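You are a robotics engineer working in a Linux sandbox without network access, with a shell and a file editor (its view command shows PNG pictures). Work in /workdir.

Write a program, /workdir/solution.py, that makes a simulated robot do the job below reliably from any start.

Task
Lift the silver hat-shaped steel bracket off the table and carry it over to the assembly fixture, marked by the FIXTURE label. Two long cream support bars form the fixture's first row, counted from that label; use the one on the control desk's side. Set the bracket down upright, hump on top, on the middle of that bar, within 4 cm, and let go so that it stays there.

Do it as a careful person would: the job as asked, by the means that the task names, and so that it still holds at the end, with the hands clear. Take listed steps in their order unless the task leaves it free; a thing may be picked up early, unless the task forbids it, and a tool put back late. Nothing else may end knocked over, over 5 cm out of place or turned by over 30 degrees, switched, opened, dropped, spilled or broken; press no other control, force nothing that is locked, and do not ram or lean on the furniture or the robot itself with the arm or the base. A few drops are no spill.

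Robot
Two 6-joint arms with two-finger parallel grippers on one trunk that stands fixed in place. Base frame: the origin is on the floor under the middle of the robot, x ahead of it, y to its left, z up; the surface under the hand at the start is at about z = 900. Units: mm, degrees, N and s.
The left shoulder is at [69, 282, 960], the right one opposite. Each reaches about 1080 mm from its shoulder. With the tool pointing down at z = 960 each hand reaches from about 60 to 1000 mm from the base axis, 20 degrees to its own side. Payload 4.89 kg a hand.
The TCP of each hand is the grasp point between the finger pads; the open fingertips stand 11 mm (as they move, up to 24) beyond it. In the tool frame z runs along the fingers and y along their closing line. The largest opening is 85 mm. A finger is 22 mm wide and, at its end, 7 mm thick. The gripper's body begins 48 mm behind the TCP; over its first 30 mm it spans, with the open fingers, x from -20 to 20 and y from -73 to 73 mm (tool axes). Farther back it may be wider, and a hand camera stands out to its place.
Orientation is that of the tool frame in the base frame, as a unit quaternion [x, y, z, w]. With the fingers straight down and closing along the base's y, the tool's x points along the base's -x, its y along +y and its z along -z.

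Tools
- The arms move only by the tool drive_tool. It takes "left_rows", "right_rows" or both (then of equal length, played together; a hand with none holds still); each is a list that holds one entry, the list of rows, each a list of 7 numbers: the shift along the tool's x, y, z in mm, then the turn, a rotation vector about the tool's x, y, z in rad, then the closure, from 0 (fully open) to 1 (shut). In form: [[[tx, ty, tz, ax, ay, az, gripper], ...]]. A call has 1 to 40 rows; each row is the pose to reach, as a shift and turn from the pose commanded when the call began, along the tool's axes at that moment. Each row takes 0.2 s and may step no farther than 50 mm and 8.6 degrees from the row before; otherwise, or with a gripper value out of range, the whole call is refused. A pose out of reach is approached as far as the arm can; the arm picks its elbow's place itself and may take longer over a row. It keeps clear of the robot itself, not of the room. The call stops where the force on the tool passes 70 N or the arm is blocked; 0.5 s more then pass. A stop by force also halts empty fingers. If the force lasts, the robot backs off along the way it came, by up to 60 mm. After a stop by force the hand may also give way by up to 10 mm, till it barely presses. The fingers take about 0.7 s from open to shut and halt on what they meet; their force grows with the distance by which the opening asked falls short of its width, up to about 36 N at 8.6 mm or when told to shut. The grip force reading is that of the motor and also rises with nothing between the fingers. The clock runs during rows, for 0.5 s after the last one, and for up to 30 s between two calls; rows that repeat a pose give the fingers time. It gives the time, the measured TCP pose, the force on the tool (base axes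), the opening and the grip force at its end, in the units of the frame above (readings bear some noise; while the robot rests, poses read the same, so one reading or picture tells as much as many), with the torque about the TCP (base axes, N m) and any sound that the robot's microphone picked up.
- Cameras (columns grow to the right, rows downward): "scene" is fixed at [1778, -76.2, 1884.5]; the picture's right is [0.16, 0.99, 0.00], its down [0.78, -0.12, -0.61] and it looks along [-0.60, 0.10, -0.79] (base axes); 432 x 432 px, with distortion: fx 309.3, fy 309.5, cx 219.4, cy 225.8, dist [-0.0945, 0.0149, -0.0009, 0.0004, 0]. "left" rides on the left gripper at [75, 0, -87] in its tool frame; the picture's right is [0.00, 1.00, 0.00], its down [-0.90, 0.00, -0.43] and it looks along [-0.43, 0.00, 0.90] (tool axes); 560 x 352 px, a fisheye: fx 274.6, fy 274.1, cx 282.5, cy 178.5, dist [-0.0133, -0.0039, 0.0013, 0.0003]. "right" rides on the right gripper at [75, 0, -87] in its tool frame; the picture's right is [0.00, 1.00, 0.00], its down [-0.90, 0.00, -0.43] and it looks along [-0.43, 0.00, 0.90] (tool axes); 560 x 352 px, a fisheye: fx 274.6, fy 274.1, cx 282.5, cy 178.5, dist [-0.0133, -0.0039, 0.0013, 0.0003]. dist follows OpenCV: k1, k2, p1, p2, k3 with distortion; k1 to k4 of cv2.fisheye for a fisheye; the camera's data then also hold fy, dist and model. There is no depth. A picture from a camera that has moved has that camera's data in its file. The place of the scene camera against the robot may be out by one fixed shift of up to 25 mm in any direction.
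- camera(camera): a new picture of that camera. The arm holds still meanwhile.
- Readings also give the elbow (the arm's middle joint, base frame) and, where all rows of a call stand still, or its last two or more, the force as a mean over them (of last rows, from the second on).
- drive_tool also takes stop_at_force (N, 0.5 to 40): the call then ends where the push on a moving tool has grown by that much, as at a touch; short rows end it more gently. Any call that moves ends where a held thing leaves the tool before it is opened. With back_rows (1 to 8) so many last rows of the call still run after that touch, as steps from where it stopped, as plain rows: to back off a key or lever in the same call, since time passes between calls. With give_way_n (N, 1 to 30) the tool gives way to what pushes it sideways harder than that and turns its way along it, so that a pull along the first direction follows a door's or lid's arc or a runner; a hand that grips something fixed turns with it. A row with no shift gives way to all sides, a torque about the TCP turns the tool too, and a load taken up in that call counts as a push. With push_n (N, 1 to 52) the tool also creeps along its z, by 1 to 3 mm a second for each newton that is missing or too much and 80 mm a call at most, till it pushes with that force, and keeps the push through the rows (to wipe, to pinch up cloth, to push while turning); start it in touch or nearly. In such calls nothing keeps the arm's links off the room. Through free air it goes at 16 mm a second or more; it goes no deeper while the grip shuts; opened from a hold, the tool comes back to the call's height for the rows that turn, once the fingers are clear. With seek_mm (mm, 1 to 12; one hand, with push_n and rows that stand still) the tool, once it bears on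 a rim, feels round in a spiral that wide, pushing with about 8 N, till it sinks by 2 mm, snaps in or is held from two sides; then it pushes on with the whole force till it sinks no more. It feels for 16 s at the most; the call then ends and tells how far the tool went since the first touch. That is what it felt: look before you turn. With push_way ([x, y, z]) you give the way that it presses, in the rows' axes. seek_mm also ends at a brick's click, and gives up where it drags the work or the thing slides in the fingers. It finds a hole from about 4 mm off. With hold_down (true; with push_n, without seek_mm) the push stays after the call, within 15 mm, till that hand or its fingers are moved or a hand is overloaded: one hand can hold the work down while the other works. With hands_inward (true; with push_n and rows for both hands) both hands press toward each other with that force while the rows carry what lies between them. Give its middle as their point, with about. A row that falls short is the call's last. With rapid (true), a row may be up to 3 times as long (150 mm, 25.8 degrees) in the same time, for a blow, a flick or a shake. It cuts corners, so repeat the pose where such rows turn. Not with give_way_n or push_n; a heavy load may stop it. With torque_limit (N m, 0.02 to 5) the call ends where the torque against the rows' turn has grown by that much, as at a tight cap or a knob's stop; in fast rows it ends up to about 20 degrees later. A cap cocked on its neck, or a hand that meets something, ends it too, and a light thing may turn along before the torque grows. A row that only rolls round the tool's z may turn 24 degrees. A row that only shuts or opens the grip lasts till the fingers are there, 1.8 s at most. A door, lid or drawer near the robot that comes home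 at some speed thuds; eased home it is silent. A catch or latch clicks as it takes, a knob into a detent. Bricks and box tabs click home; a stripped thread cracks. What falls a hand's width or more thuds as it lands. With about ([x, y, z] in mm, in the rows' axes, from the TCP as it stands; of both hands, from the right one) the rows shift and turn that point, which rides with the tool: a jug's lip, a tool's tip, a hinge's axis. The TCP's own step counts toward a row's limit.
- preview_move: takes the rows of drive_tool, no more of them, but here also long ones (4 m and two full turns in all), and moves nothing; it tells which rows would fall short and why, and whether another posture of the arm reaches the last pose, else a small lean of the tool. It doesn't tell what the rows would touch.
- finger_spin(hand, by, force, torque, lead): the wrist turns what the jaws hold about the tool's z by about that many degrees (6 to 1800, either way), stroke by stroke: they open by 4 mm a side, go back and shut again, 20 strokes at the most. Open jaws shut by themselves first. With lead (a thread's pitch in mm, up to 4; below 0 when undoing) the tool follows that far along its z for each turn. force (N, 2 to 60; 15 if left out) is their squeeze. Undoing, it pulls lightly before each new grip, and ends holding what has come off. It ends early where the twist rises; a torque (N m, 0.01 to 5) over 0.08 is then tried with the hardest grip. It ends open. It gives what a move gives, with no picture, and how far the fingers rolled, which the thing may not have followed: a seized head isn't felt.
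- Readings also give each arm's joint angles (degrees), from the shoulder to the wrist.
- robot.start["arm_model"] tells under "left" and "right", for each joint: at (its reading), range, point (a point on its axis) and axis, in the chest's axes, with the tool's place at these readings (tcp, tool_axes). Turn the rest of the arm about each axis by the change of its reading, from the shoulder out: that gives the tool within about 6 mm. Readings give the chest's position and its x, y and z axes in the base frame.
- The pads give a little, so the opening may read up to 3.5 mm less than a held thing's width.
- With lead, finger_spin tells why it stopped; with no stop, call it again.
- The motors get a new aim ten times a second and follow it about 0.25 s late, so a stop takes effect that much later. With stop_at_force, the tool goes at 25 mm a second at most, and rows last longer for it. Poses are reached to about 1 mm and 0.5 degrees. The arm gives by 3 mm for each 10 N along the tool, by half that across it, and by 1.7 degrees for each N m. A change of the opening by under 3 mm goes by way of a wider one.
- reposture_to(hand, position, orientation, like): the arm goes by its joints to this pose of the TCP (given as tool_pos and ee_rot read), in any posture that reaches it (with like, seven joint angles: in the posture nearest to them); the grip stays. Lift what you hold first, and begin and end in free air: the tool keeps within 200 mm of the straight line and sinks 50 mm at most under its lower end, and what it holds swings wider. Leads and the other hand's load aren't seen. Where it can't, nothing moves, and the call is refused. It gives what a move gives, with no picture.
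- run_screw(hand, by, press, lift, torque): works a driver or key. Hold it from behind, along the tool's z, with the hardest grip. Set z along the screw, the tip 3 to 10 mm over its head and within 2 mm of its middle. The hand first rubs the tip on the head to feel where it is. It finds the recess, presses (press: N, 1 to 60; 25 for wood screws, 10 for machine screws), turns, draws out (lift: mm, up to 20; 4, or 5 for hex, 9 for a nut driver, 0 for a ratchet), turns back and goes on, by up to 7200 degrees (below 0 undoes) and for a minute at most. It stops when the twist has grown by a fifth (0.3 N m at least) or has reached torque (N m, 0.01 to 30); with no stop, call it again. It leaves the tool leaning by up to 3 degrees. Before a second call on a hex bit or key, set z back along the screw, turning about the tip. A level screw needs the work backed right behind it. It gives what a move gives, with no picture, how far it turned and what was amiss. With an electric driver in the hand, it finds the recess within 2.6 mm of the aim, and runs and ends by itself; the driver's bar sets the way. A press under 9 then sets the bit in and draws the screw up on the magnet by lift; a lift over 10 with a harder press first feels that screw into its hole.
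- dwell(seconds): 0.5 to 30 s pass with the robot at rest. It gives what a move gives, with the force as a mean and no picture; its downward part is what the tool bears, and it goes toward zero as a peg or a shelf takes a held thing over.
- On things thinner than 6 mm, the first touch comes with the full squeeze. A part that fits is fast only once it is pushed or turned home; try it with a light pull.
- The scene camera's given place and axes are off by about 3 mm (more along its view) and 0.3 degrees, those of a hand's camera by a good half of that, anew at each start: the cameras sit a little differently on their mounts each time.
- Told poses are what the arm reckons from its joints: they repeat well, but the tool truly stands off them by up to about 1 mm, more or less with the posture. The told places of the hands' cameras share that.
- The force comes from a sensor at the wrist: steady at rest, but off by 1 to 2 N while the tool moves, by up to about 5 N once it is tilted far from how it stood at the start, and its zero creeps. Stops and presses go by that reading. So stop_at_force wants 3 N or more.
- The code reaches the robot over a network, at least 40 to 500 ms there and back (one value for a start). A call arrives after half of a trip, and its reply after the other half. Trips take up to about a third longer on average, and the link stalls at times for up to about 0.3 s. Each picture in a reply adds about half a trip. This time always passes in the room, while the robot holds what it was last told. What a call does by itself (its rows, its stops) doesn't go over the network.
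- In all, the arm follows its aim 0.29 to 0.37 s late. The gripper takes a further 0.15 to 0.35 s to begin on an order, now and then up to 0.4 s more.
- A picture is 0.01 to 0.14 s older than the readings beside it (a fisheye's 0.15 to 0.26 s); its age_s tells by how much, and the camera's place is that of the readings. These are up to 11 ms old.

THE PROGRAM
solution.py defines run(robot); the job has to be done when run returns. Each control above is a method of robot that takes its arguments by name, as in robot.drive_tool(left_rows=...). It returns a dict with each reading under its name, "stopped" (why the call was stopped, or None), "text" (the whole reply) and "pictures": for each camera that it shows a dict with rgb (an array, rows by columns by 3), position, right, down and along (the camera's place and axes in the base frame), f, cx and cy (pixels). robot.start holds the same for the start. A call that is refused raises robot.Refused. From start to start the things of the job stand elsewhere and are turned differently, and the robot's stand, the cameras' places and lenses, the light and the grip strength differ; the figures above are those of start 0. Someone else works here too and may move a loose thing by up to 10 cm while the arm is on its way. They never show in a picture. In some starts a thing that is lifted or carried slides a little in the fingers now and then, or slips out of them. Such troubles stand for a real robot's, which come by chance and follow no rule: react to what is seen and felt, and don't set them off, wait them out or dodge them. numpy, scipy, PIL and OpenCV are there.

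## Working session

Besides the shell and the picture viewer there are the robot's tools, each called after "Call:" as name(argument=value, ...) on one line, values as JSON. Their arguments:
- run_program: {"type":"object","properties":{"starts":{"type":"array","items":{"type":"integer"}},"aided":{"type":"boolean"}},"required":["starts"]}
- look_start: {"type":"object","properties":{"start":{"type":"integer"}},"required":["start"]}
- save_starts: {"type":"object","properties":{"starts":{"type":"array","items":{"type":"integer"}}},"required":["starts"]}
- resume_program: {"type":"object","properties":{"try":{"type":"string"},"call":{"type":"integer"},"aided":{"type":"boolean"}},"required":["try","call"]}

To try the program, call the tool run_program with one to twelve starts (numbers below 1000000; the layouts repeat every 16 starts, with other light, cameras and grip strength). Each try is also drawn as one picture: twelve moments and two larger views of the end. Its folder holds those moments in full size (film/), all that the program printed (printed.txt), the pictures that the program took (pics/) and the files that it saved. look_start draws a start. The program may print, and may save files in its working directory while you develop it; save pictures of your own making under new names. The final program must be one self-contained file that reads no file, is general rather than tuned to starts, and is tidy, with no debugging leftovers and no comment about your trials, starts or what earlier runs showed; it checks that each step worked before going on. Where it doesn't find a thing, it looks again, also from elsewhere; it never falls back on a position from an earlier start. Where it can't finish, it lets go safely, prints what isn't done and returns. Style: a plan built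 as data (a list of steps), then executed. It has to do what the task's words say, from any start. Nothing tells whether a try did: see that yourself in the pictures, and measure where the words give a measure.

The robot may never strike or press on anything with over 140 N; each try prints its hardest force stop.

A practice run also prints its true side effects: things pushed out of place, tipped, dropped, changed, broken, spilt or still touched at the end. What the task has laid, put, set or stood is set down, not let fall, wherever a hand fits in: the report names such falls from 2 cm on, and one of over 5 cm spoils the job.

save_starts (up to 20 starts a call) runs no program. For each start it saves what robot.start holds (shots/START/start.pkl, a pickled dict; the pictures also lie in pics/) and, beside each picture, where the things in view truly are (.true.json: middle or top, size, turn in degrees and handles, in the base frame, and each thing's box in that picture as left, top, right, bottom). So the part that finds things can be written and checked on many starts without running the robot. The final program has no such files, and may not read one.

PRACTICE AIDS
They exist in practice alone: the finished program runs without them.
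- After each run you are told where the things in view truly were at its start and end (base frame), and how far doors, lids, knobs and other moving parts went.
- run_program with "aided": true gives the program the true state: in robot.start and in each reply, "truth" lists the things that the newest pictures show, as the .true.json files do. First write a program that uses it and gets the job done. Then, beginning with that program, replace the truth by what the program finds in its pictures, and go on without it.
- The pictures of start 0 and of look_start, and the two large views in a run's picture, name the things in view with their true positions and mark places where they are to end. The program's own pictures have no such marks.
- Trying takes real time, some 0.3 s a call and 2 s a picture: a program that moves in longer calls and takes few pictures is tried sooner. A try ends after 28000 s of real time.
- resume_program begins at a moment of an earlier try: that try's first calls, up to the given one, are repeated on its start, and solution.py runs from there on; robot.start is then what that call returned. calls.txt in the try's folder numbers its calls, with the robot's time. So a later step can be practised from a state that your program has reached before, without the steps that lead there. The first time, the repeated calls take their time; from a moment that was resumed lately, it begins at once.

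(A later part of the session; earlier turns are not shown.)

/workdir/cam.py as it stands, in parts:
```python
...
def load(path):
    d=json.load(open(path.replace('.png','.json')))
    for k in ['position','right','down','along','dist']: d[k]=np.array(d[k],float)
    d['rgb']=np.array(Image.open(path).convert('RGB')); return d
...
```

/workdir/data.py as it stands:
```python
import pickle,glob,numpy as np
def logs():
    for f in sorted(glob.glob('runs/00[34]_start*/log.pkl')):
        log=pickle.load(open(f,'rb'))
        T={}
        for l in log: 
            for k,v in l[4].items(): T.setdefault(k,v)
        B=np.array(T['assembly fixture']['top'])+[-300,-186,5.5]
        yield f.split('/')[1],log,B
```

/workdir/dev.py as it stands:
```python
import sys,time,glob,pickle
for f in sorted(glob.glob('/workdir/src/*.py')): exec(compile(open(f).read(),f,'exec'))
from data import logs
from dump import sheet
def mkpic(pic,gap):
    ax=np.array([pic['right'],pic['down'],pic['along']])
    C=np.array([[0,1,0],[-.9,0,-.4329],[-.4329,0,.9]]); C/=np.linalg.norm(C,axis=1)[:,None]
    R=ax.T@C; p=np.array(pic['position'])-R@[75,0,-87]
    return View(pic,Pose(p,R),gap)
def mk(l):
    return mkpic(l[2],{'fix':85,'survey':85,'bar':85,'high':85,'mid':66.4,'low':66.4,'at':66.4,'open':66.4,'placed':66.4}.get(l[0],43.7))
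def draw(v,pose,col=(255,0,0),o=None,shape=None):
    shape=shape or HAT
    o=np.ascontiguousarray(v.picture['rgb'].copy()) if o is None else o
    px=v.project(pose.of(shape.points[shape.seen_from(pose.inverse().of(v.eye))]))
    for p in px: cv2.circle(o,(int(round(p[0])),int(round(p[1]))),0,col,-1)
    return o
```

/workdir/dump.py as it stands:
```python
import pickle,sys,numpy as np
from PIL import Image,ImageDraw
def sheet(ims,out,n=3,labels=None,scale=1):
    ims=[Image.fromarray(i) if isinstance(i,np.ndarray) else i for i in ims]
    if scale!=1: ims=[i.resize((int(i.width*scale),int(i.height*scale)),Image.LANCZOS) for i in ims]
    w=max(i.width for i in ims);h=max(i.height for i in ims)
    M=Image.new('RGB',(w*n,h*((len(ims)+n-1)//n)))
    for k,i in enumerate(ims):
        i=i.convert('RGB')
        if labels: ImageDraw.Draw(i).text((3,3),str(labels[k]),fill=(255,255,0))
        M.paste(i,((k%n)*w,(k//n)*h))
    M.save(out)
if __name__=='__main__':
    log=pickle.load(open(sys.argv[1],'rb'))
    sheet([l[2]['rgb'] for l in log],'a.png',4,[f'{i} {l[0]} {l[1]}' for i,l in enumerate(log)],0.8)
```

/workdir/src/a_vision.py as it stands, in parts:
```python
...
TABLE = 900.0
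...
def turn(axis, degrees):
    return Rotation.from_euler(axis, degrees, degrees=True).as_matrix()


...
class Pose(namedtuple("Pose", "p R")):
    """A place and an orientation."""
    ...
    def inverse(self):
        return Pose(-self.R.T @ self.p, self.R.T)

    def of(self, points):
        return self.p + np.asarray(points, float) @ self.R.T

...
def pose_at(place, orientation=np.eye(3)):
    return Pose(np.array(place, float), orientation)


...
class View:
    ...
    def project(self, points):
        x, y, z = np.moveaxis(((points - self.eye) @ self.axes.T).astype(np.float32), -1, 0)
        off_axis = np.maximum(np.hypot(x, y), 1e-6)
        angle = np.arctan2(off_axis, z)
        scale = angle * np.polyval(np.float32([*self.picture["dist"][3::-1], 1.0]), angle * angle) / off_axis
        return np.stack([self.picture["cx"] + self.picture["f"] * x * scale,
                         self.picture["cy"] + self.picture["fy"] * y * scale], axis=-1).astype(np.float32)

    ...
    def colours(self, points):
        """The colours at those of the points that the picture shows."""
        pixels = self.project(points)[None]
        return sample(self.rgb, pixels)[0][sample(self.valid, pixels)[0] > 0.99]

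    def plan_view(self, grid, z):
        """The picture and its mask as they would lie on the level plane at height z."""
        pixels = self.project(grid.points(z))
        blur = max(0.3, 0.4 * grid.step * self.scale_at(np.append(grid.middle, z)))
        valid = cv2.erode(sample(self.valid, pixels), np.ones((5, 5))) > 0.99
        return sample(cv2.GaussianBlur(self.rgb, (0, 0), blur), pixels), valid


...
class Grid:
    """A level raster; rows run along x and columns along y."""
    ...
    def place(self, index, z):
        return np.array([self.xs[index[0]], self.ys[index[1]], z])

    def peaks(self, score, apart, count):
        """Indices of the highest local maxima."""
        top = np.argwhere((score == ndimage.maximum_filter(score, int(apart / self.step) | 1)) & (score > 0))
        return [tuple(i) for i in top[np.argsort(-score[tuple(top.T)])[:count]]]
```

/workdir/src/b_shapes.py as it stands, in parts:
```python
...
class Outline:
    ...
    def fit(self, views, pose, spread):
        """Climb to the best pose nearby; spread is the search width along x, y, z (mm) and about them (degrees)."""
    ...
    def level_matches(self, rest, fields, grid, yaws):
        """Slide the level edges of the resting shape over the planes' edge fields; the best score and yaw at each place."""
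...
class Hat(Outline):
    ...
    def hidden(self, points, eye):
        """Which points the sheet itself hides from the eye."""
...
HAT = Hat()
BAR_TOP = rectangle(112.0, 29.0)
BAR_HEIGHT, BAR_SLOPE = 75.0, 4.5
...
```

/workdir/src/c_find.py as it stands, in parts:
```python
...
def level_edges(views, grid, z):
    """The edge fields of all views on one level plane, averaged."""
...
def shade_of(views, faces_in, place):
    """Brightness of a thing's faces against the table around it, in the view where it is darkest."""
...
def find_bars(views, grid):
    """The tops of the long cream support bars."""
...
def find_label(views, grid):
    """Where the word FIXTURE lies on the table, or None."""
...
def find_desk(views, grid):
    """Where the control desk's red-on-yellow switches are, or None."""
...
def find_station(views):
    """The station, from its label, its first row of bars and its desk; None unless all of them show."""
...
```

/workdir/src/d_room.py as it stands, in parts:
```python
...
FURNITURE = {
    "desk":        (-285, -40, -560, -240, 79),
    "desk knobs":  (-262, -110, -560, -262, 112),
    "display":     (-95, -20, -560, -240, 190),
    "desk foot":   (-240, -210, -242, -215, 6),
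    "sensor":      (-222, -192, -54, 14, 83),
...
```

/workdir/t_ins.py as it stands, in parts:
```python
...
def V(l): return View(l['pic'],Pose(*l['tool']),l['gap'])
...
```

Call:
run_program(starts=[3,4,10,11,13], aided=true)

```text
start 3: the program ran to its end; ended at 225 s after 133 calls; force stops 0; side effects: none; picture: runs/012_start3/film.png
truly, at the start (base frame, mm): silver hat bracket middle [303.0, -37.0, 911.0], turned -115.0 degrees; assembly fixture top [1020.0, 130.0, 970.0], turned -90.0 degrees; fixture clamp switch middle [483.0, -340.0, 988.0], turned to 0.0 degrees (shut 0.0, open 90.0); front right clamp arm middle [720.0, -232.0, 1136.0], turned to 115.0 degrees (shut 0.0, open 115.0); main switch middle [575.0, -340.0, 988.0], turned to 90.0 degrees (shut 0.0, open 90.0); black hat bracket middle [310.0, -237.0, 911.0], turned -90.0 degrees; gun test button middle [483.0, -440.0, 983.0], slid to -0.0 (shut 0.0, open 4.0); front left clamp arm middle [720.0, 492.0, 1136.0], turned to 115.0 degrees (shut 0.0, open 115.0); far clamp switch middle [575.0, -440.0, 988.0], turned to 90.0 degrees (shut 0.0, open 90.0); reset button middle [483.0, -540.0, 983.0], slid to -0.0 (shut 0.0, open 4.0); emergency stop button middle [575.0, -540.0, 1001.0], slid to 0.0 (shut 0.0, open 8.0)
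truly, at the end (base frame, mm): silver hat bracket middle [721.0, -54.0, 987.0], turned -90.0 degrees; assembly fixture top [1020.0, 130.0, 970.0], turned -90.0 degrees; front right clamp arm middle [720.0, -232.0, 1136.0], turned to 115.0 degrees (shut 0.0, open 115.0); black hat bracket middle [310.0, -237.0, 911.0], turned -90.0 degrees
truly, parts that move: fixture clamp switch turns from 0 (shut) to 90 (open) degrees: 0 at the start, 0 to 0 on the way, 0 at the end; front right clamp arm turns from 0 (shut) to 115 (open) degrees: 115 at the start, 115 to 115 on the way, 115 at the end; main switch turns from 0 (shut) to 90 (open) degrees: 90 at the start, 90 to 90 on the way, 90 at the end; gun test button slides from 0 (shut) to 4 (open) mm: -0 at the start, -0 to -0 on the way, -0 at the end; front left clamp arm turns from 0 (shut) to 115 (open) degrees: 115 at the start, 115 to 115 on the way, 115 at the end; far clamp switch turns from 0 (shut) to 90 (open) degrees: 90 at the start, 90 to 90 on the way, 90 at the end; reset button slides from 0 (shut) to 4 (open) mm: -0 at the start, -0 to -0 on the way, -0 at the end; emergency stop button slides from 0 (shut) to 8 (open) mm: 0 at the start, 0 to 0 on the way, 0 at the end
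find the fixture: the label, the first row of bars and the desk were not all seen
found [304 -36 911] rel [-418   18] yaw 65 tilt 0 | B [303.0, -37.0, 911.0] -115.0 0
carry the bracket: test drop
found [426  46 911] rel [-296  100] yaw 76 tilt 0 | B [425.0, 45.0, 911.0] -104.0 0
carry the bracket: stopped in row 8 (left hand): the held thing left the tool; the commanded pose is now the measured one
found [477  59 911] rel [-245  113] yaw 78 tilt 0 | B [476.0, 58.0, 911.0] -102.0 0
reach for the bracket: the bracket is no longer where it was
found [478  59 911] rel [-244  113] yaw 78 tilt 0 | B [476.0, 58.0, 911.0] -102.0 0
carry the bracket: stopped in row 8 (left hand): the held thing left the tool; the commanded pose is now the measured one
found [550  63 911] rel [-172  117] yaw 82 tilt 0 | B [548.0, 62.0, 911.0] -99.0 0
The bracket stands upright on the bar, 1 mm from its middle.
Done.

start 4: the program ran to its end; ended at 539 s after 349 calls; force stops 0; side effects: bracket was dropped, not set down; silver hat bracket was let fall 8 cm into its place; picture: runs/012_start4/film.png
truly, at the start (base frame, mm): silver hat bracket middle [225.0, 8.0, 911.0], turned -108.0 degrees; assembly fixture top [1020.0, 130.0, 970.0], turned -90.0 degrees; front right clamp arm middle [720.0, -233.0, 1136.0], turned to 115.0 degrees (shut 0.0, open 115.0); fixture clamp switch middle [483.0, -340.0, 988.0], turned to 0.0 degrees (shut 0.0, open 90.0); main switch middle [575.0, -340.0, 988.0], turned to 90.0 degrees (shut 0.0, open 90.0); gun test button middle [483.0, -440.0, 983.0], slid to -0.0 (shut 0.0, open 4.0); far clamp switch middle [575.0, -440.0, 988.0], turned to 90.0 degrees (shut 0.0, open 90.0); black hat bracket middle [310.0, -243.0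, 911.0], turned -90.0 degrees; emergency stop button middle [575.0, -540.0, 1001.0], slid to 0.0 (shut 0.0, open 8.0); reset button middle [483.0, -540.0, 983.0], slid to -0.0 (shut 0.0, open 4.0); air valve lever middle [530.0, -641.0, 1069.0], turned to 90.0 degrees (shut 0.0, open 90.0)
truly, at the end (base frame, mm): silver hat bracket middle [671.0, 13.0, 925.0], turned -122.0 degrees; assembly fixture top [1020.0, 130.0, 970.0], turned -90.0 degrees; front right clamp arm middle [720.0, -233.0, 1136.0], turned to 115.0 degrees (shut 0.0, open 115.0); black hat bracket middle [310.0, -243.0, 911.0], turned -90.0 degrees
truly, parts that move: front right clamp arm turns from 0 (shut) to 115 (open) degrees: 115 at the start, 115 to 115 on the way, 115 at the end; fixture clamp switch turns from 0 (shut) to 90 (open) degrees: 0 at the start, 0 to 0 on the way, 0 at the end; main switch turns from 0 (shut) to 90 (open) degrees: 90 at the start, 90 to 90 on the way, 90 at the end; gun test button slides from 0 (shut) to 4 (open) mm: -0 at the start, -0 to -0 on the way, -0 at the end; far clamp switch turns from 0 (shut) to 90 (open) degrees: 90 at the start, 90 to 90 on the way, 90 at the end; emergency stop button slides from 0 (shut) to 8 (open) mm: 0 at the start, 0 to 0 on the way, 0 at the end; reset button slides from 0 (shut) to 4 (open) mm: -0 at the start, -0 to -0 on the way, -0 at the end; air valve lever turns from 0 (shut) to 90 (open) degrees: 90 at the start, 90 to 90 on the way, 90 at the end
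found [224   8 911] rel [-495   63] yaw 72 tilt 0 | B [225.0, 8.0, 911.0] -108.0 0
carry the bracket: test drop
find the silver bracket: the silver bracket was not seen
find the silver bracket: the silver bracket was not seen
find the silver bracket: the silver bracket was not seen
find the silver bracket: the silver bracket was not seen
find the silver bracket: the silver bracket was not seen
Not done: find the silver bracket; reach for the bracket; grip the bracket; lift the bracket; carry the bracket; set the bracket down; let go; check that it stays on the middle of the bar; take the hand clear.

start 10: the program ran to its end; ended at 124 s after 99 calls; force stops 0; side effects: bracket was dropped, not set down; silver hat bracket was let fall 5 cm into its place; picture: runs/012_start10/film.png
truly, at the start (base frame, mm): silver hat bracket middle [370.0, 76.0, 911.0], turned -39.0 degrees; assembly fixture top [1020.0, 130.0, 970.0], turned -90.0 degrees; fixture clamp switch middle [483.0, -340.0, 988.0], turned to 0.0 degrees (shut 0.0, open 90.0); front right clamp arm middle [720.0, -233.0, 1136.0], turned to 115.0 degrees (shut 0.0, open 115.0); main switch middle [575.0, -340.0, 988.0], turned to 90.0 degrees (shut 0.0, open 90.0); gun test button middle [483.0, -440.0, 983.0], slid to -0.0 (shut 0.0, open 4.0); far clamp switch middle [575.0, -440.0, 988.0], turned to 90.0 degrees (shut 0.0, open 90.0); emergency stop button middle [575.0, -540.0, 1001.0], slid to 0.0 (shut 0.0, open 8.0); reset button middle [483.0, -540.0, 983.0], slid to -0.0 (shut 0.0, open 4.0); black hat bracket middle [310.0, -32.0, 911.0], turned -90.0 degrees; air valve lever middle [530.0, -641.0, 1069.0], turned to 90.0 degrees (shut 0.0, open 90.0); front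 left clamp arm middle [720.0, 492.0, 1136.0], turned to 115.0 degrees (shut 0.0, open 115.0); sponge middle [850.0, -370.0, 916.0]
truly, at the end (base frame, mm): silver hat bracket middle [662.0, 37.0, 911.0], turned -83.0 degrees; assembly fixture top [1020.0, 130.0, 970.0], turned -90.0 degrees; black hat bracket middle [310.0, -32.0, 911.0], turned -90.0 degrees; front right clamp arm middle [720.0, -233.0, 1136.0], turned to 115.0 degrees (shut 0.0, open 115.0)
truly, parts that move: fixture clamp switch turns from 0 (shut) to 90 (open) degrees: 0 at the start, 0 to 0 on the way, 0 at the end; front right clamp arm turns from 0 (shut) to 115 (open) degrees: 115 at the start, 115 to 115 on the way, 115 at the end; main switch turns from 0 (shut) to 90 (open) degrees: 90 at the start, 90 to 90 on the way, 90 at the end; gun test button slides from 0 (shut) to 4 (open) mm: -0 at the start, -0 to -0 on the way, -0 at the end; far clamp switch turns from 0 (shut) to 90 (open) degrees: 90 at the start, 90 to 90 on the way, 90 at the end; emergency stop button slides from 0 (shut) to 8 (open) mm: 0 at the start, 0 to 0 on the way, 0 at the end; reset button slides from 0 (shut) to 4 (open) mm: -0 at the start, -0 to -0 on the way, -0 at the end; air valve lever turns from 0 (shut) to 90 (open) degrees: 90 at the start, 90 to 90 on the way, 90 at the end
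found [369  78 911] rel [-352  132] yaw 141 tilt 0 | B [370.0, 76.0, 911.0] -39.0 0
reach for the bracket: the bracket is no longer where it was
found [427 142 911] rel [-295  196] yaw 141 tilt 0 | B [425.0, 140.0, 911.0] -38.0 0
carry the bracket: test drop
found [649  31 911] rel [-72  85] yaw 91 tilt 0 | B [649.0, 30.0, 911.0] -89.0 0
carry the bracket: stopped in row 6 (left hand): the held thing left the tool; the commanded pose is now the measured one
found [663  39 911] rel [-59  93] yaw 96 tilt 0 | B [662.0, 37.0, 911.0] -83.0 0
reach for the bracket: the hand has no room to take the bracket where it lies
found [662  39 911] rel [-59  93] yaw 97 tilt 0 | B [662.0, 37.0, 911.0] -83.0 0
reach for the bracket: the hand has no room to take the bracket where it lies
found [662  38 911] rel [-59  92] yaw 97 tilt 0 | B [662.0, 37.0, 911.0] -83.0 0
reach for the bracket: the hand has no room to take the bracket where it lies
Not done: find the silver bracket; reach for the bracket; grip the bracket; lift the bracket; carry the bracket; set the bracket down; let go; check that it stays on the middle of the bar; take the hand clear.

start 11: the program ran to its end; ended at 107 s after 85 calls; force stops 0; side effects: none; picture: runs/012_start11/film.png
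truly, at the start (base frame, mm): silver hat bracket middle [355.0, -81.0, 911.0], turned 161.0 degrees; assembly fixture top [1020.0, 130.0, 970.0], turned -90.0 degrees; front right clamp arm middle [720.0, -233.0, 1136.0], turned to 115.0 degrees (shut 0.0, open 115.0); main switch middle [575.0, -340.0, 988.0], turned to 90.0 degrees (shut 0.0, open 90.0); fixture clamp switch middle [483.0, -340.0, 988.0], turned to 0.0 degrees (shut 0.0, open 90.0); far clamp switch middle [575.0, -440.0, 988.0], turned to 90.0 degrees (shut 0.0, open 90.0); gun test button middle [483.0, -440.0, 983.0], slid to -0.0 (shut 0.0, open 4.0); emergency stop button middle [575.0, -540.0, 1001.0], slid to 0.0 (shut 0.0, open 8.0); reset button middle [483.0, -540.0, 983.0], slid to -0.0 (shut 0.0, open 4.0); sponge middle [850.0, -370.0, 916.0]; air valve lever middle [530.0, -641.0, 1069.0], turned to 90.0 degrees (shut 0.0, open 90.0); degreaser bottle middle [820.0, -610.0, 1035.0], turned 110.0 degrees; middle right clamp arm middle [1020.0, -233.0, 1136.0], turned to 115.0 degrees (shut 0.0, open 115.0); degreaser bottle trigger middle [832.0, -645.0, 1125.0], turned to -0.0 degrees (shut 0.0, open 20.0)
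truly, at the end (base frame, mm): silver hat bracket middle [719.0, -52.0, 987.0], turned 90.0 degrees; assembly fixture top [1020.0, 130.0, 970.0], turned -90.0 degrees; front right clamp arm middle [720.0, -233.0, 1136.0], turned to 115.0 degrees (shut 0.0, open 115.0); black hat bracket middle [232.0, -170.0, 911.0], turned -90.0 degrees
truly, parts that move: front right clamp arm turns from 0 (shut) to 115 (open) degrees: 115 at the start, 115 to 115 on the way, 115 at the end; main switch turns from 0 (shut) to 90 (open) degrees: 90 at the start, 90 to 90 on the way, 90 at the end; fixture clamp switch turns from 0 (shut) to 90 (open) degrees: 0 at the start, 0 to 0 on the way, 0 at the end; far clamp switch turns from 0 (shut) to 90 (open) degrees: 90 at the start, 90 to 90 on the way, 90 at the end; gun test button slides from 0 (shut) to 4 (open) mm: -0 at the start, -0 to -0 on the way, -0 at the end; emergency stop button slides from 0 (shut) to 8 (open) mm: 0 at the start, 0 to 0 on the way, 0 at the end; reset button slides from 0 (shut) to 4 (open) mm: -0 at the start, -0 to -0 on the way, -0 at the end; air valve lever turns from 0 (shut) to 90 (open) degrees: 90 at the start, 90 to 90 on the way, 90 at the end
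found [353 -81 911] rel [-367  -26] yaw 161 tilt 0 | B [355.0, -81.0, 911.0] 161.0 0
carry the bracket: test drop
found [657  31 911] rel [-63  86] yaw 144 tilt 0 | B [658.0, 30.0, 911.0] 144.0 0
check that it stays on the middle of the bar: the bracket was first laid on open table
found [338  58 911] rel [-382  113] yaw 90 tilt 0 | B [339.0, 58.0, 911.0] 90.0 0
The bracket stands upright on the bar, 2 mm from its middle.
Done.

start 13: the program ran to its end; ended at 473 s after 334 calls; force stops 0; side effects: bracket was dropped, not set down; silver hat bracket was let fall 10 cm into its place; picture: runs/012_start13/film.png
truly, at the start (base frame, mm): silver hat bracket middle [263.0, 1.0, 911.0], turned -96.0 degrees; assembly fixture top [1020.0, 130.0, 970.0], turned -90.0 degrees; fixture clamp switch middle [483.0, -340.0, 988.0], turned to 0.0 degrees (shut 0.0, open 90.0); main switch middle [575.0, -340.0, 988.0], turned to 90.0 degrees (shut 0.0, open 90.0); front right clamp arm middle [720.0, -233.0, 1136.0], turned to 115.0 degrees (shut 0.0, open 115.0); gun test button middle [483.0, -440.0, 983.0], slid to -0.0 (shut 0.0, open 4.0); far clamp switch middle [575.0, -440.0, 988.0], turned to 90.0 degrees (shut 0.0, open 90.0); front left clamp arm middle [720.0, 492.0, 1136.0], turned to 115.0 degrees (shut 0.0, open 115.0); black hat bracket middle [310.0, -127.0, 911.0], turned -90.0 degrees; emergency stop button middle [575.0, -540.0, 1001.0], slid to 0.0 (shut 0.0, open 8.0); reset button middle [483.0, -540.0, 983.0], slid to -0.0 (shut 0.0, open 4.0); air valve lever middle [530.0, -641.0, 1069.0], turned to 90.0 degrees (shut 0.0, open 90.0); sponge middle [850.0, -370.0, 916.0]
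truly, at the end (base frame, mm): silver hat bracket middle [645.0, -30.0, 925.0], turned -57.0 degrees; assembly fixture top [1020.0, 130.0, 970.0], turned -90.0 degrees; black hat bracket middle [310.0, -127.0, 911.0], turned -90.0 degrees; front right clamp arm middle [720.0, -233.0, 1136.0], turned to 115.0 degrees (shut 0.0, open 115.0)
truly, parts that move: fixture clamp switch turns from 0 (shut) to 90 (open) degrees: 0 at the start, 0 to 0 on the way, 0 at the end; main switch turns from 0 (shut) to 90 (open) degrees: 90 at the start, 90 to 90 on the way, 90 at the end; front right clamp arm turns from 0 (shut) to 115 (open) degrees: 115 at the start, 115 to 115 on the way, 115 at the end; gun test button slides from 0 (shut) to 4 (open) mm: -0 at the start, -0 to -0 on the way, -0 at the end; far clamp switch turns from 0 (shut) to 90 (open) degrees: 90 at the start, 90 to 90 on the way, 90 at the end; front left clamp arm turns from 0 (shut) to 115 (open) degrees: 115 at the start, 115 to 115 on the way, 115 at the end; emergency stop button slides from 0 (shut) to 8 (open) mm: 0 at the start, 0 to 0 on the way, 0 at the end; reset button slides from 0 (shut) to 4 (open) mm: -0 at the start, -0 to -0 on the way, -0 at the end
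found [263   0 911] rel [-457   56] yaw 84 tilt 0 | B [263.0, 1.0, 911.0] -96.0 0
carry the bracket: test drop
find the silver bracket: the silver bracket was not seen
find the silver bracket: the silver bracket was not seen
find the silver bracket: the silver bracket was not seen
find the silver bracket: the silver bracket was not seen
find the silver bracket: the silver bracket was not seen
Not done: find the silver bracket; reach for the bracket; grip the bracket; lift the bracket; carry the bracket; set the bracket down; let go; check that it stays on the middle of the bar; take the hand clear.
```

```bash
cd /workdir && cat > show.py <<'EOF'
from dev import *
from t_ins import V
from PIL import Image
def boxes(v,o,st,k,names=None,off=(0,0)):
    for n,(x0,x1,y0,y1,h) in FURNITURE.items():
        if names and n not in names: continue
        P=st.frame.of([(x,y,z) for z in (0,h) for x,y in((x0,y0),(x1,y0),(x1,y1),(x0,y1))])
        for a,b in [(0,1),(1,2),(2,3),(3,0),(4,5),(5,6),(6,7),(7,4),(0,4),(1,5),(2,6),(3,7)]:
            px=((v.project(np.linspace(P[a],P[b],12))-off)*k).astype(np.int32); cv2.polylines(o,[px],False,(0,255,0),1)
def crop(v,c,r=80,k=3):
    u,w=np.rint(v.project(np.array(c,float))).astype(int); im=np.pad(v.picture['rgb'],((400,400),(400,400),(0,0)))
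    return cv2.resize(im[400+w-r:400+w+r,400+u-r:400+u+r],None,fx=k,fy=k,interpolation=cv2.INTER_CUBIC),np.array([u-r-.5+.5/k,w-r-.5+.5/k])
if __name__=='__main__':
    rows=[]
    for a in sys.argv[1:]:
        d,ids=a.split(':'); L=pickle.load(open(f'runs/{d}/views.pkl','rb')); row=[]
        for i in map(int,ids.split(',')):
            l=L[i]; v=V(l); t=l['truth']['silver hat bracket']; o,off=crop(v,t['centre'],70,3); row.append(o); print(d,i,t['centre'],t['yaw'],t['tilt'])
        rows.append(np.hstack(row))
    Image.fromarray(np.vstack(rows)).save('a.png')
EOF
grep -nE "TESTDROP|seen" runs/012_start4/full.txt | head -5 | cut -c1-220; grep -A14 TESTDROP runs/012_start4/full.txt | grep pic; grep -A14 TESTDROP runs/012_start13/full.txt | grep pic;  grep pic runs/012_start10/full.txt | tail -4; python show.py 012_start4:12,15,16,17 012_start13:12,15,16,17 012_start10:-4,-3,-2,-1
```

```text
15:   seen [ 307 -243  911] t0 0.60/0.58 | [223   7 911] t0 0.51/0.95 | [192 357 911] t0 0.31/1.00 | [191  91 911] t0 0.14/0.88
22:   seen [ 309 -243  911] t0 0.63/0.22 | [ 185 -422  922] t90 0.16/0.82 | [ 466 -280  922] t90 0.15/0.60 | [ 243 -169  922] t90 0.15/0.90
29:   seen [224   8 911] t0 0.65/0.94 | [ 192 -150  911] t180 0.13/0.87 | [ 192 -110  911] t180 0.11/0.87 | [191 106 911] t0 0.10/0.75
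47:63.0 carry the br TESTDROP [720.1, -50.5, 1028.2] gap 50.0 F [0.1, 0.4, 0.1] J [25, 44, 0, 45, 91, 86, -65]   B [671.0, 13.0, 925.0] -122.0 17
58:   seen [780 -78 991] t11 0.30/0.24 | [672  12 911] t0 0.28/0.87 | [ 668 -101  994] t11 0.26/0.77 | [713 -23 995] t99 0.24/1.30
   pic 15 B [671.0, 13.0, 925.0] -122.0 17
   pic 16 B [671.0, 13.0, 925.0] -122.0 17
   pic 17 B [671.0, 13.0, 925.0] -122.0 17
   pic 18 B [671.0, 13.0, 925.0] -122.0 17
   pic 12 B [645.0, -30.0, 925.0] -57.0 19
   pic 13 B [645.0, -30.0, 925.0] -57.0 19
   pic 14 B [645.0, -30.0, 925.0] -57.0 19
   pic 15 B [645.0, -30.0, 925.0] -57.0 19
   pic 28 B [662.0, 37.0, 911.0] -83.0 0
   pic 29 B [662.0, 37.0, 911.0] -83.0 0
   pic 30 B [662.0, 37.0, 911.0] -83.0 0
   pic 31 B [662.0, 37.0, 911.0] -83.0 0
012_start4 12 [225.0, 8.0, 911.0] -108.0 0
012_start4 15 [671.0, 13.0, 925.0] -122.0 17
012_start4 16 [671.0, 13.0, 925.0] -122.0 17
012_start4 17 [671.0, 13.0, 925.0] -122.0 17
012_start13 12 [645.0, -30.0, 925.0] -57.0 19
012_start13 15 [645.0, -30.0, 925.0] -57.0 19
012_start13 16 [645.0, -30.0, 925.0] -57.0 19
012_start13 17 [645.0, -30.0, 925.0] -57.0 19
012_start10 -4 [662.0, 37.0, 911.0] -83.0 0
012_start10 -3 [662.0, 37.0, 911.0] -83.0 0
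012_start10 -2 [662.0, 37.0, 911.0] -83.0 0
012_start10 -1 [662.0, 37.0, 911.0] -83.0 0
```

View /workdir/a.png

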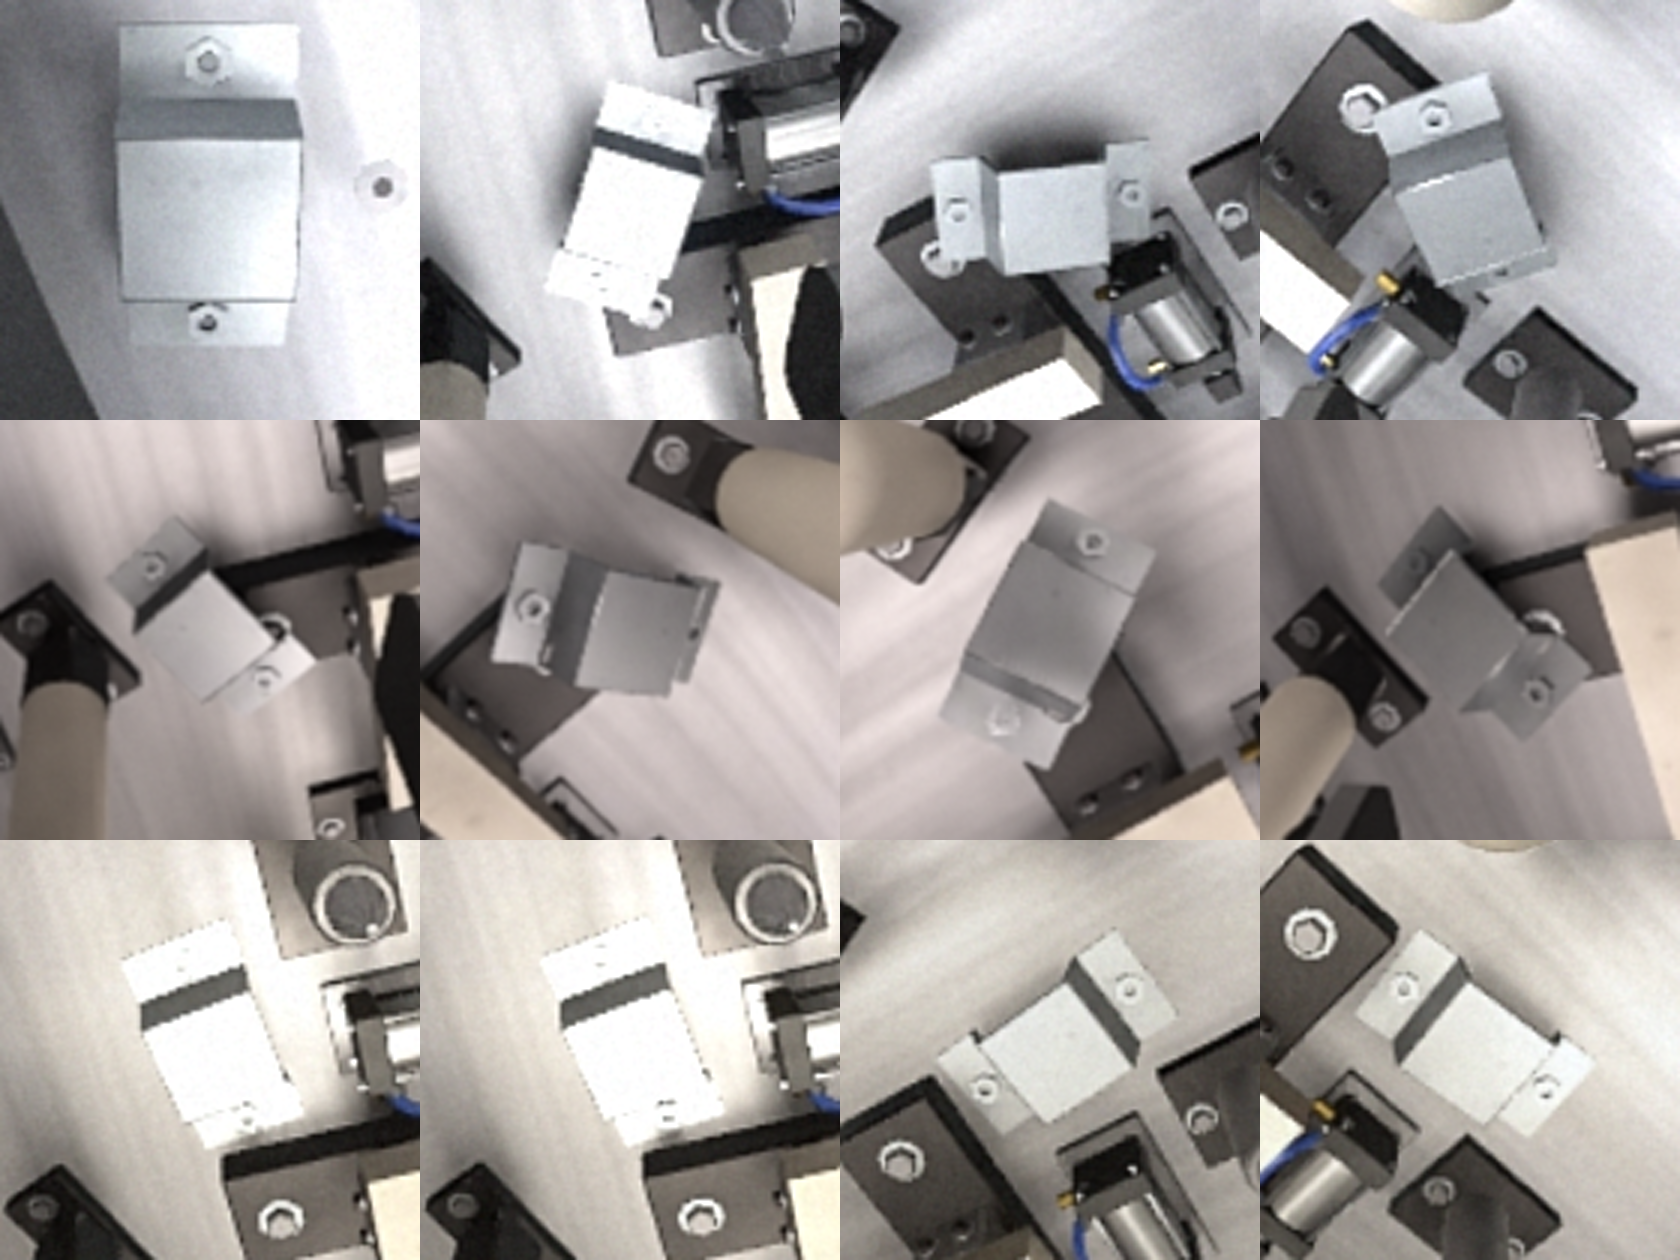

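```bash
cd /workdir && cat > t_sv.py <<'EOF'
from dev import *
from t_ins import V
for f in sorted(glob.glob(sys.argv[1])):
    L=[l for l in pickle.load(open(f,'rb')) if l['step'].startswith('find the fix')]
    F=np.array(L[-1]['truth']['assembly fixture'].get('top') or L[-1]['truth']['assembly fixture']['centre'])
    for a in range(0,len(L),4):
        views=[V(l) for l in L[a:a+4]]
        label = find_label(views, Grid((500, 100), (280, 450), 1.5)); desk = find_desk(views, Grid((650, 0), (300, 700), 4.0))
        S=[]; sa=strongest_apart
        def strongest_apart(s,o): S.extend(sa(s,o)); return sa(s,o)
        bars = find_bars(views, Grid((850, 100), (350, 520))); strongest_apart=sa
        print(f[5:17],a,'L',None if label is None else np.round(label-F)[:2],'D',None if desk is None else np.round(desk-F)[:2],' '.join(f'{np.round(s.pose.p-F).astype(int)}y{s.pose.yaw:.0f} {s.score:.2f}/{s.shade:.2f}' for s in S), find_station(views) is not None)
EOF
python t_sv.py 'runs/01[012]*/views.pkl'; grep -B3 -A3 "no longer" runs/012_start3/full.txt | cut -c1-200; grep -E "seen" runs/012_start4/full.txt | head -3 | cut -c1-200
```

```text
010_start0/v 0 L [-562.   -4.] D [-444. -488.]  True
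010_start2/v 0 L [-564.   -2.] D [-454. -480.]  True
011_start1/v 0 L [-560.   -4.] D [-440. -488.]  True
011_start12/ 0 L [-562.   -2.] D [-434. -682.]  True
011_start6/v 0 L [-560.   -4.] D [-450. -484.]  True
011_start7/v 0 L [-563.   -2.] D [-450. -486.]  True
011_start8/v 0 L [-562.    0.] D [-450. -478.]  True
011_start9/v 0 L [-564.   -3.] D [-450. -486.]  True
012_start10/ 0 L [-568.    2.] D [-458. -474.]  True
012_start11/ 0 L [-564.    0.] D [-450. -474.]  True
012_start13/ 0 L [-563.   -3.] D [-446. -486.]  True
012_start3/v 0 L [-560.    0.] D [-446. -482.]  False
012_start3/v 4 L [-562.    2.] D [-450. -482.]  True
012_start3/v 8 L [-562.    0.] D [-450. -482.]  True
012_start4/v 0 L [-563.    3.] D [-442. -490.]  True
141.3 reach for th n9g [477.7, 58.2, 925.6] gap 66.0 F [-0.2, -0.3, -0.8] J [27, 14, 0, 108, 122, 90, -76]   B [476.0, 58.0, 911.0] -102.0 0
   pic 31 B [476.0, 58.0, 911.0] -102.0 0
   follow [477.3  53.2 906.6] shift [-0.7 -5.2 -4.4] 0.32/0.47
== reach for the bracket -> the bracket is no longer where it was cpu 0.4
move True [ 0.  0. 15.] [-0.  0. -1.] (44.0, 66.0, np.float64(4.0247275657524445e-07)) [ 722.  -52. 1001.] [ 0.   -0.08 -1.  ]
143.7 free hand n2 [477.9, 58.4, 970.9] gap 66.0 F [0.8, -0.4, -0.6] J [27, 11, 0, 104, 115, 90, -76]   B [476.0, 58.0, 911.0] -102.0 0
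== free hand -> None cpu 0.0
   seen [ 307 -243  911] t0 0.60/0.58 | [223   7 911] t0 0.51/0.95 | [192 357 911] t0 0.31/1.00 | [191  91 911] t0 0.14/0.88
   seen [ 309 -243  911] t0 0.63/0.22 | [ 185 -422  922] t90 0.16/0.82 | [ 466 -280  922] t90 0.15/0.60 | [ 243 -169  922] t90 0.15/0.90
   seen [224   8 911] t0 0.65/0.94 | [ 192 -150  911] t180 0.13/0.87 | [ 192 -110  911] t180 0.11/0.87 | [191 106 911] t0 0.10/0.75
```

```bash
cd /workdir && cat > t_sv.py <<'EOF'
import dev
from dev import *
from t_ins import V
sa=dev.strongest_apart
for f in sorted(glob.glob(sys.argv[1])):
    L=[l for l in pickle.load(open(f,'rb')) if l['step'].startswith('find the fix')]
    F=np.array(L[-1]['truth']['assembly fixture'].get('top') or L[-1]['truth']['assembly fixture']['centre']) if L[-1]['truth'] else np.zeros(3)
    for a,b in [(0,4)]+([(0,8)] if len(L)>4 else []):
        views=[V(l) for l in L[a:b]]
        S=[]
        def spy(s,o): S[:]=sa(s,o); return sa(s,o)
        dev.strongest_apart=spy
        st=find_station(views)
        print(f[5:17],b,' '.join(f'{np.round(s.pose.p-F).astype(int)}y{s.pose.yaw%180:.0f} {s.score:.2f}/{s.shade:.2f}' for s in S), st is not None)
EOF
python t_sv.py 'runs/01[012]*/views.pkl'
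```

```text
010_start0/v 4 [-303 -187    8]y89 0.79/1.71 [-303  182    7]y91 0.76/1.79 [ 39 181   4]y96 0.53/2.23 [  -1 -188    4]y87 0.47/2.10 [-66 -23   8]y179 0.45/1.46 True
010_start2/v 4 [-300 -186    4]y91 0.84/1.16 [-302  183    7]y90 0.82/1.23 [  -2 -188    7]y97 0.50/1.55 [123 182   7]y89 0.46/1.09 True
011_start1/v 4 [-303  183   10]y91 0.80/1.59 [-296 -180    3]y94 0.58/1.54 [ 35 183  10]y89 0.50/2.09 [  -1 -184    8]y89 0.46/1.84 True
011_start12/ 4 [-306 -186   11]y89 0.82/1.66 [-299  179    4]y98 0.73/1.79 [ 39 181   6]y90 0.52/2.30 [-69 -29   8]y177 0.51/1.65 [  -1 -189    7]y92 0.51/2.04 True
011_start6/v 4 [-303 -188    8]y90 0.81/1.50 [-299  185    4]y90 0.70/1.12 [131 182   8]y95 0.52/1.64 [ 137 -188    2]y92 0.52/1.77 [ 38 192   7]y75 0.49/2.01 [-135  277   11]y57 0.47/1.86 [-61 -52   8]y1 0.45/1.61 True
011_start7/v 4 [-304  185   10]y89 0.83/1.56 [-301 -184    7]y91 0.82/1.55 [ 38 185   9]y91 0.59/2.23 [ 137 -183    7]y94 0.56/1.81 [131 185   8]y94 0.55/1.63 [   6 -184    6]y91 0.55/2.04 [  75 -295    7]y178 0.47/0.97 True
011_start8/v 4 [-300  185    7]y90 0.78/1.45 [-299 -185    5]y89 0.78/1.38 [ 137 -186    5]y91 0.53/1.43 [ 44 186   6]y92 0.52/1.73 [149 194   3]y78 0.46/1.26 True
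011_start9/v 4 [-303 -186    6]y90 0.81/1.66 [-303  181    7]y90 0.80/1.50 [ 30 180   8]y88 0.58/2.16 [ 124 -185    6]y90 0.55/1.80 [  -3 -185    3]y90 0.54/1.97 [128 179   7]y94 0.54/1.54 [  58 -295    6]y178 0.48/0.98 True
012_start10/ 4 [-298  186    8]y90 0.85/1.35 [-295 -185    3]y90 0.81/1.49 [ 43 186   7]y89 0.57/1.84 [139 186   7]y92 0.55/1.38 [ 145 -186    4]y92 0.51/1.56 [  75 -299    8]y179 0.48/0.93 [   6 -188    6]y90 0.46/1.85 True
012_start11/ 4 [-298  185    6]y91 0.81/1.37 [-295 -187    1]y89 0.75/1.38 [134 187   8]y94 0.54/1.39 [ 43 187   7]y90 0.52/1.42 [ 135 -193    6]y93 0.47/1.32 True
012_start13/ 4 [-298 -188    4]y89 0.84/1.59 [-298  184    2]y89 0.83/1.50 [ 41 183   3]y89 0.58/2.06 [127 181   6]y92 0.56/1.54 [ 138 -189    2]y92 0.52/1.71 [  64 -301    7]y177 0.50/0.91 [   4 -190    3]y90 0.49/1.88 True
012_start3/v 4 [-299 -184    4]y90 0.81/1.50 [ 39 185   7]y92 0.56/2.07 [136 187   6]y91 0.54/1.42 [ 135 -184    5]y94 0.53/1.52 [  66 -295    7]y179 0.47/0.87 False
012_start3/v 8 [-299 -184    5]y90 0.79/1.01 [ 39 186   7]y91 0.53/1.92 [ 136 -184    4]y93 0.52/1.40 [135 187   7]y93 0.52/1.37 [  -1 -185    7]y90 0.48/1.63 False
012_start4/v 4 [-305  183    9]y90 0.81/1.41 [-304 -186    9]y89 0.80/1.48 [ 36 184   6]y93 0.57/1.91 [ 132 -185    4]y91 0.56/1.59 [128 183   7]y93 0.53/1.32 [  -3 -186    4]y87 0.48/1.92 [  65 -297    5]y179 0.47/0.85 True
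```

```bash
cd /workdir && cat > t_sv2.py <<'EOF'
from dev import *
from t_ins import V
from PIL import Image
L=[l for l in pickle.load(open('runs/012_start3/views.pkl','rb')) if l['step'].startswith('find the fix')]
F=np.array([1020,130,970.]); views=[V(l) for l in L[:4]]; grid=Grid((850, 100), (350, 520))
fields = {0.0: level_edges(views, grid, TABLE + BAR_HEIGHT)}
score, yaw = BAR_TOP.level_matches(pose_at((0, 0, 0)), fields, grid, range(0, 180, 5))
for n,index in enumerate(grid.peaks(score, 20.0, 60)):
    guess = Pose(grid.place(index, TABLE + BAR_HEIGHT), turn("z", yaw[index]))
    if guess.p[0]>F[0]-270: continue
    pose, support = BAR_TOP.fit(views, guess, (3, 3, 1, 3, 0, 2))
    print(n,guess.p-F,yaw[index],'%.2f'%score[index],np.round(pose.p-F),'%.0f %.2f'%(pose.yaw,support), '%.2f'%shade_of(views, lambda view: pose.of(BAR_TOP.points * 0.6), pose.p))
g=Grid(F+(-300,0,0),(120,300),1.0)
Image.fromarray(np.vstack([np.hstack([v.plan_view(g,975)[0] for v in views[i:i+2]]) for i in (0,2)]).astype(np.uint8)).save('a.png')
EOF
python t_sv2.py
```

```text
0 [-300. -185.    5.] 95 0.56 [-299. -184.    4.] 90 0.81 1.50
1 [-300.   187.5    5. ] 85 0.52 [-301.  186.    7.] 90 0.81 0.14
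2 [-302.5  160.     5. ] 85 0.41 [-302.  158.    4.] 86 0.33 1.47
5 [-400.  -472.5    5. ] 90 0.29 [-398. -475.    4.] 88 0.43 1.06
9 [-270.   192.5    5. ] 85 0.27 [-268.  192.    3.] 95 0.40 0.75
10 [-270.  -187.5    5. ] 95 0.25 [-272. -193.    6.] 94 0.26 0.71
11 [-270. -175.    5.] 95 0.25 [-271. -170.    5.] 89 0.31 0.67
13 [-330.   192.5    5. ] 85 0.24 [-325.  192.   -2.] 84 0.28 0.48
14 [-272.5 -157.5    5. ] 95 0.24 [-274. -159.    7.] 87 0.36 0.61
21 [-272.5  160.     5. ] 85 0.21 [-272.  154.    4.] 87 0.24 0.60
27 [-377.5  295.     5. ] 55 0.21 [-385.  285.    6.] 53 0.23 0.78
28 [-330.  -187.5    5. ] 95 0.21 [-330. -187.    5.] 95 0.24 0.46
29 [-470.  -402.5    5. ] 0 0.21 [-465. -404.   -0.] 1 0.16 0.50
31 [-370.  -477.5    5. ] 90 0.20 [-370. -478.    6.] 89 0.21 0.39
33 [-422.5 -507.5    5. ] 120 0.20 [-426. -501.    3.] 121 0.28 0.36
34 [-330. -170.    5.] 95 0.20 [-330. -169.    3.] 91 0.23 0.45
35 [-442.5 -402.5    5. ] 0 0.20 [-438. -404.    1.] 0 0.17 0.50
36 [-437.5  150.     5. ] 80 0.20 [-441.  150.    7.] 82 0.14 0.56
41 [-332.5 -155.     5. ] 95 0.20 [-334. -156.    7.] 94 0.28 0.45
43 [-515.  -167.5    5. ] 90 0.19 [-519. -169.    6.] 97 0.23 0.48
45 [-437.5 -480.     5. ] 120 0.19 [-439. -479.    8.] 120 0.22 0.48
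46 [-370.  -227.5    5. ] 5 0.19 [-371. -229.    7.] 5 0.20 0.74
47 [-350.  335.    5.] 55 0.19 [-357.  325.    8.] 56 0.20 0.70
48 [-457.5 -135.     5. ] 110 0.19 [-457. -135.    5.] 113 0.13 0.43
49 [-475.  -167.5    5. ] 110 0.19 [-474. -166.    8.] 114 0.24 0.83
51 [-392.5  325.     5. ] 55 0.19 [-392.  327.    3.] 62 0.13 1.09
52 [-440. -415.    5.] 165 0.19 [-435. -415.    6.] 166 0.24 0.75
53 [-402.5  310.     5. ] 55 0.19 [-409.  318.    3.] 58 0.21 0.84
54 [-440.  -432.5    5. ] 0 0.19 [-438. -434.    2.] -0 0.34 0.98
55 [-272.5 -247.5    5. ] 85 0.19 [-273. -254.    6.] 81 0.30 0.91
59 [-385.   -42.5    5. ] 90 0.18 [-380.  -46.   -1.] 90 0.20 0.45
```

View /workdir/a.png

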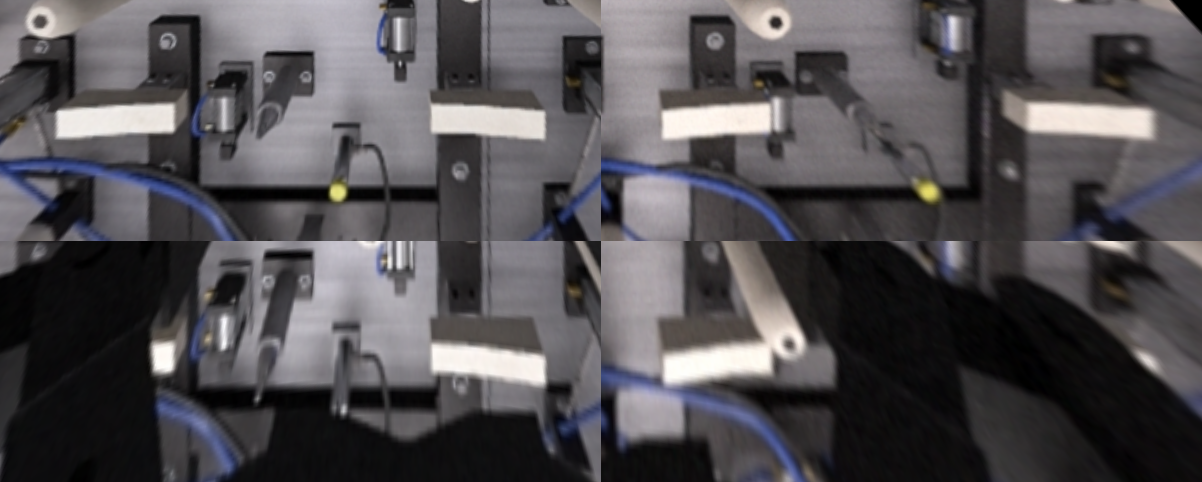

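```bash
cd /workdir && cat > t_sh.py <<'EOF'
from dev import *
from t_ins import V
from PIL import Image
def ratios(views, faces_in, place):
    ring = np.array([(place[0] + 70.0 * np.cos(a), place[1] + 70.0 * np.sin(a), TABLE) for a in np.linspace(0.0, 6.0, 24)]); out=[]
    for view in views:
        own, table = view.colours(faces_in(view)).mean(axis=1), view.colours(ring).mean(axis=1)
        if min(len(own), len(table)) >= 6: out.append(np.percentile(own, 60) / np.percentile(table, 70))
    return out
for f in sorted(glob.glob('runs/01[012]*/views.pkl')):
    L=pickle.load(open(f,'rb')); s=f[5:17]
    i0=[i for i,l in enumerate(L) if l['step'].startswith('find the sil')][0]
    for name in ('silver hat bracket','black hat bracket'):
        for ls in (L[2:4],L[i0:i0+3]):
            t=ls[-1]['truth'].get(name)
            if not t: continue
            pose=pose_at(t['centre'],turn('z',t['yaw']))
            s+=' %s%s'%(name[0],np.round(ratios([V(l) for l in ls],lambda view: pose.of(HAT.faces[~HAT.hidden(HAT.faces, pose.inverse().of(view.eye))]),pose.p),2))
    print(s)
L=pickle.load(open('runs/012_start3/views.pkl','rb')); ims=[]
for i in (2,3,30,31):
    v=V(L[i]); o=(255*(v.rgb/255)**.6).astype(np.uint8); o[(cv2.Canny((v.valid*255).astype(np.uint8),50,100))>0]=(255,0,0); ims.append(o)
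Image.fromarray(np.vstack([np.hstack(ims[:2]),np.hstack(ims[2:])])).save('a.png')
EOF
python t_sh.py
```

```text
010_start0/v s[1.02 1.01] s[0.95 1.14 1.17] b[0.3  0.36] b[0.15 0.49 0.5 ]
010_start2/v s[1.09 1.02] s[1.03 1.09 1.09] b[0.37 0.23] b[0.2  0.47 0.73]
011_start1/v s[1.01 1.19] s[0.96 1.1  1.04] b[0.31 0.43] b[0.36 0.25]
011_start12/ s[1.05 0.98] s[0.88 1.06 1.2 ] b[0.34 0.18] b[0.62 0.27 0.2 ]
011_start6/v s[1.15 1.14] s[0.94 1.16 1.22] b[0.37 0.24] b[0.29 0.5 ]
011_start7/v s[1.05 1.02] s[1.01 1.13 1.15] b[0.58 0.64] b[0.19 0.4  0.16]
011_start8/v s[0.88 1.04] s[1.21 1.11 1.18] b[0.49 0.75] b[0.21 0.35 0.17]
011_start9/v s[0.91 1.18] s[0.93 1.18 1.28] b[0.4  0.66] b[0.23 0.26]
012_start10/ s[1.04 1.13] s[1.07 1.1  1.11] b[0.56 0.75] b[0.18 0.57 0.66]
012_start11/ s[1.19 1.  ] s[1.07 1.16 1.07] b[0.25 0.25] b[0.24 0.17 0.16]
012_start13/ s[1.08 1.11] s[0.99 1.2  1.26] b[0.58 0.5 ] b[0.32 0.25 0.22]
012_start3/v s[1.09 1.2 ] s[1.1  1.26 1.2 ] b[0.25 0.78] b[0.19 0.29]
012_start4/v s[0.97 1.09] s[0.97 1.05 1.03] b[0.7  0.56] b[0.22 0.3  0.3 ]
```

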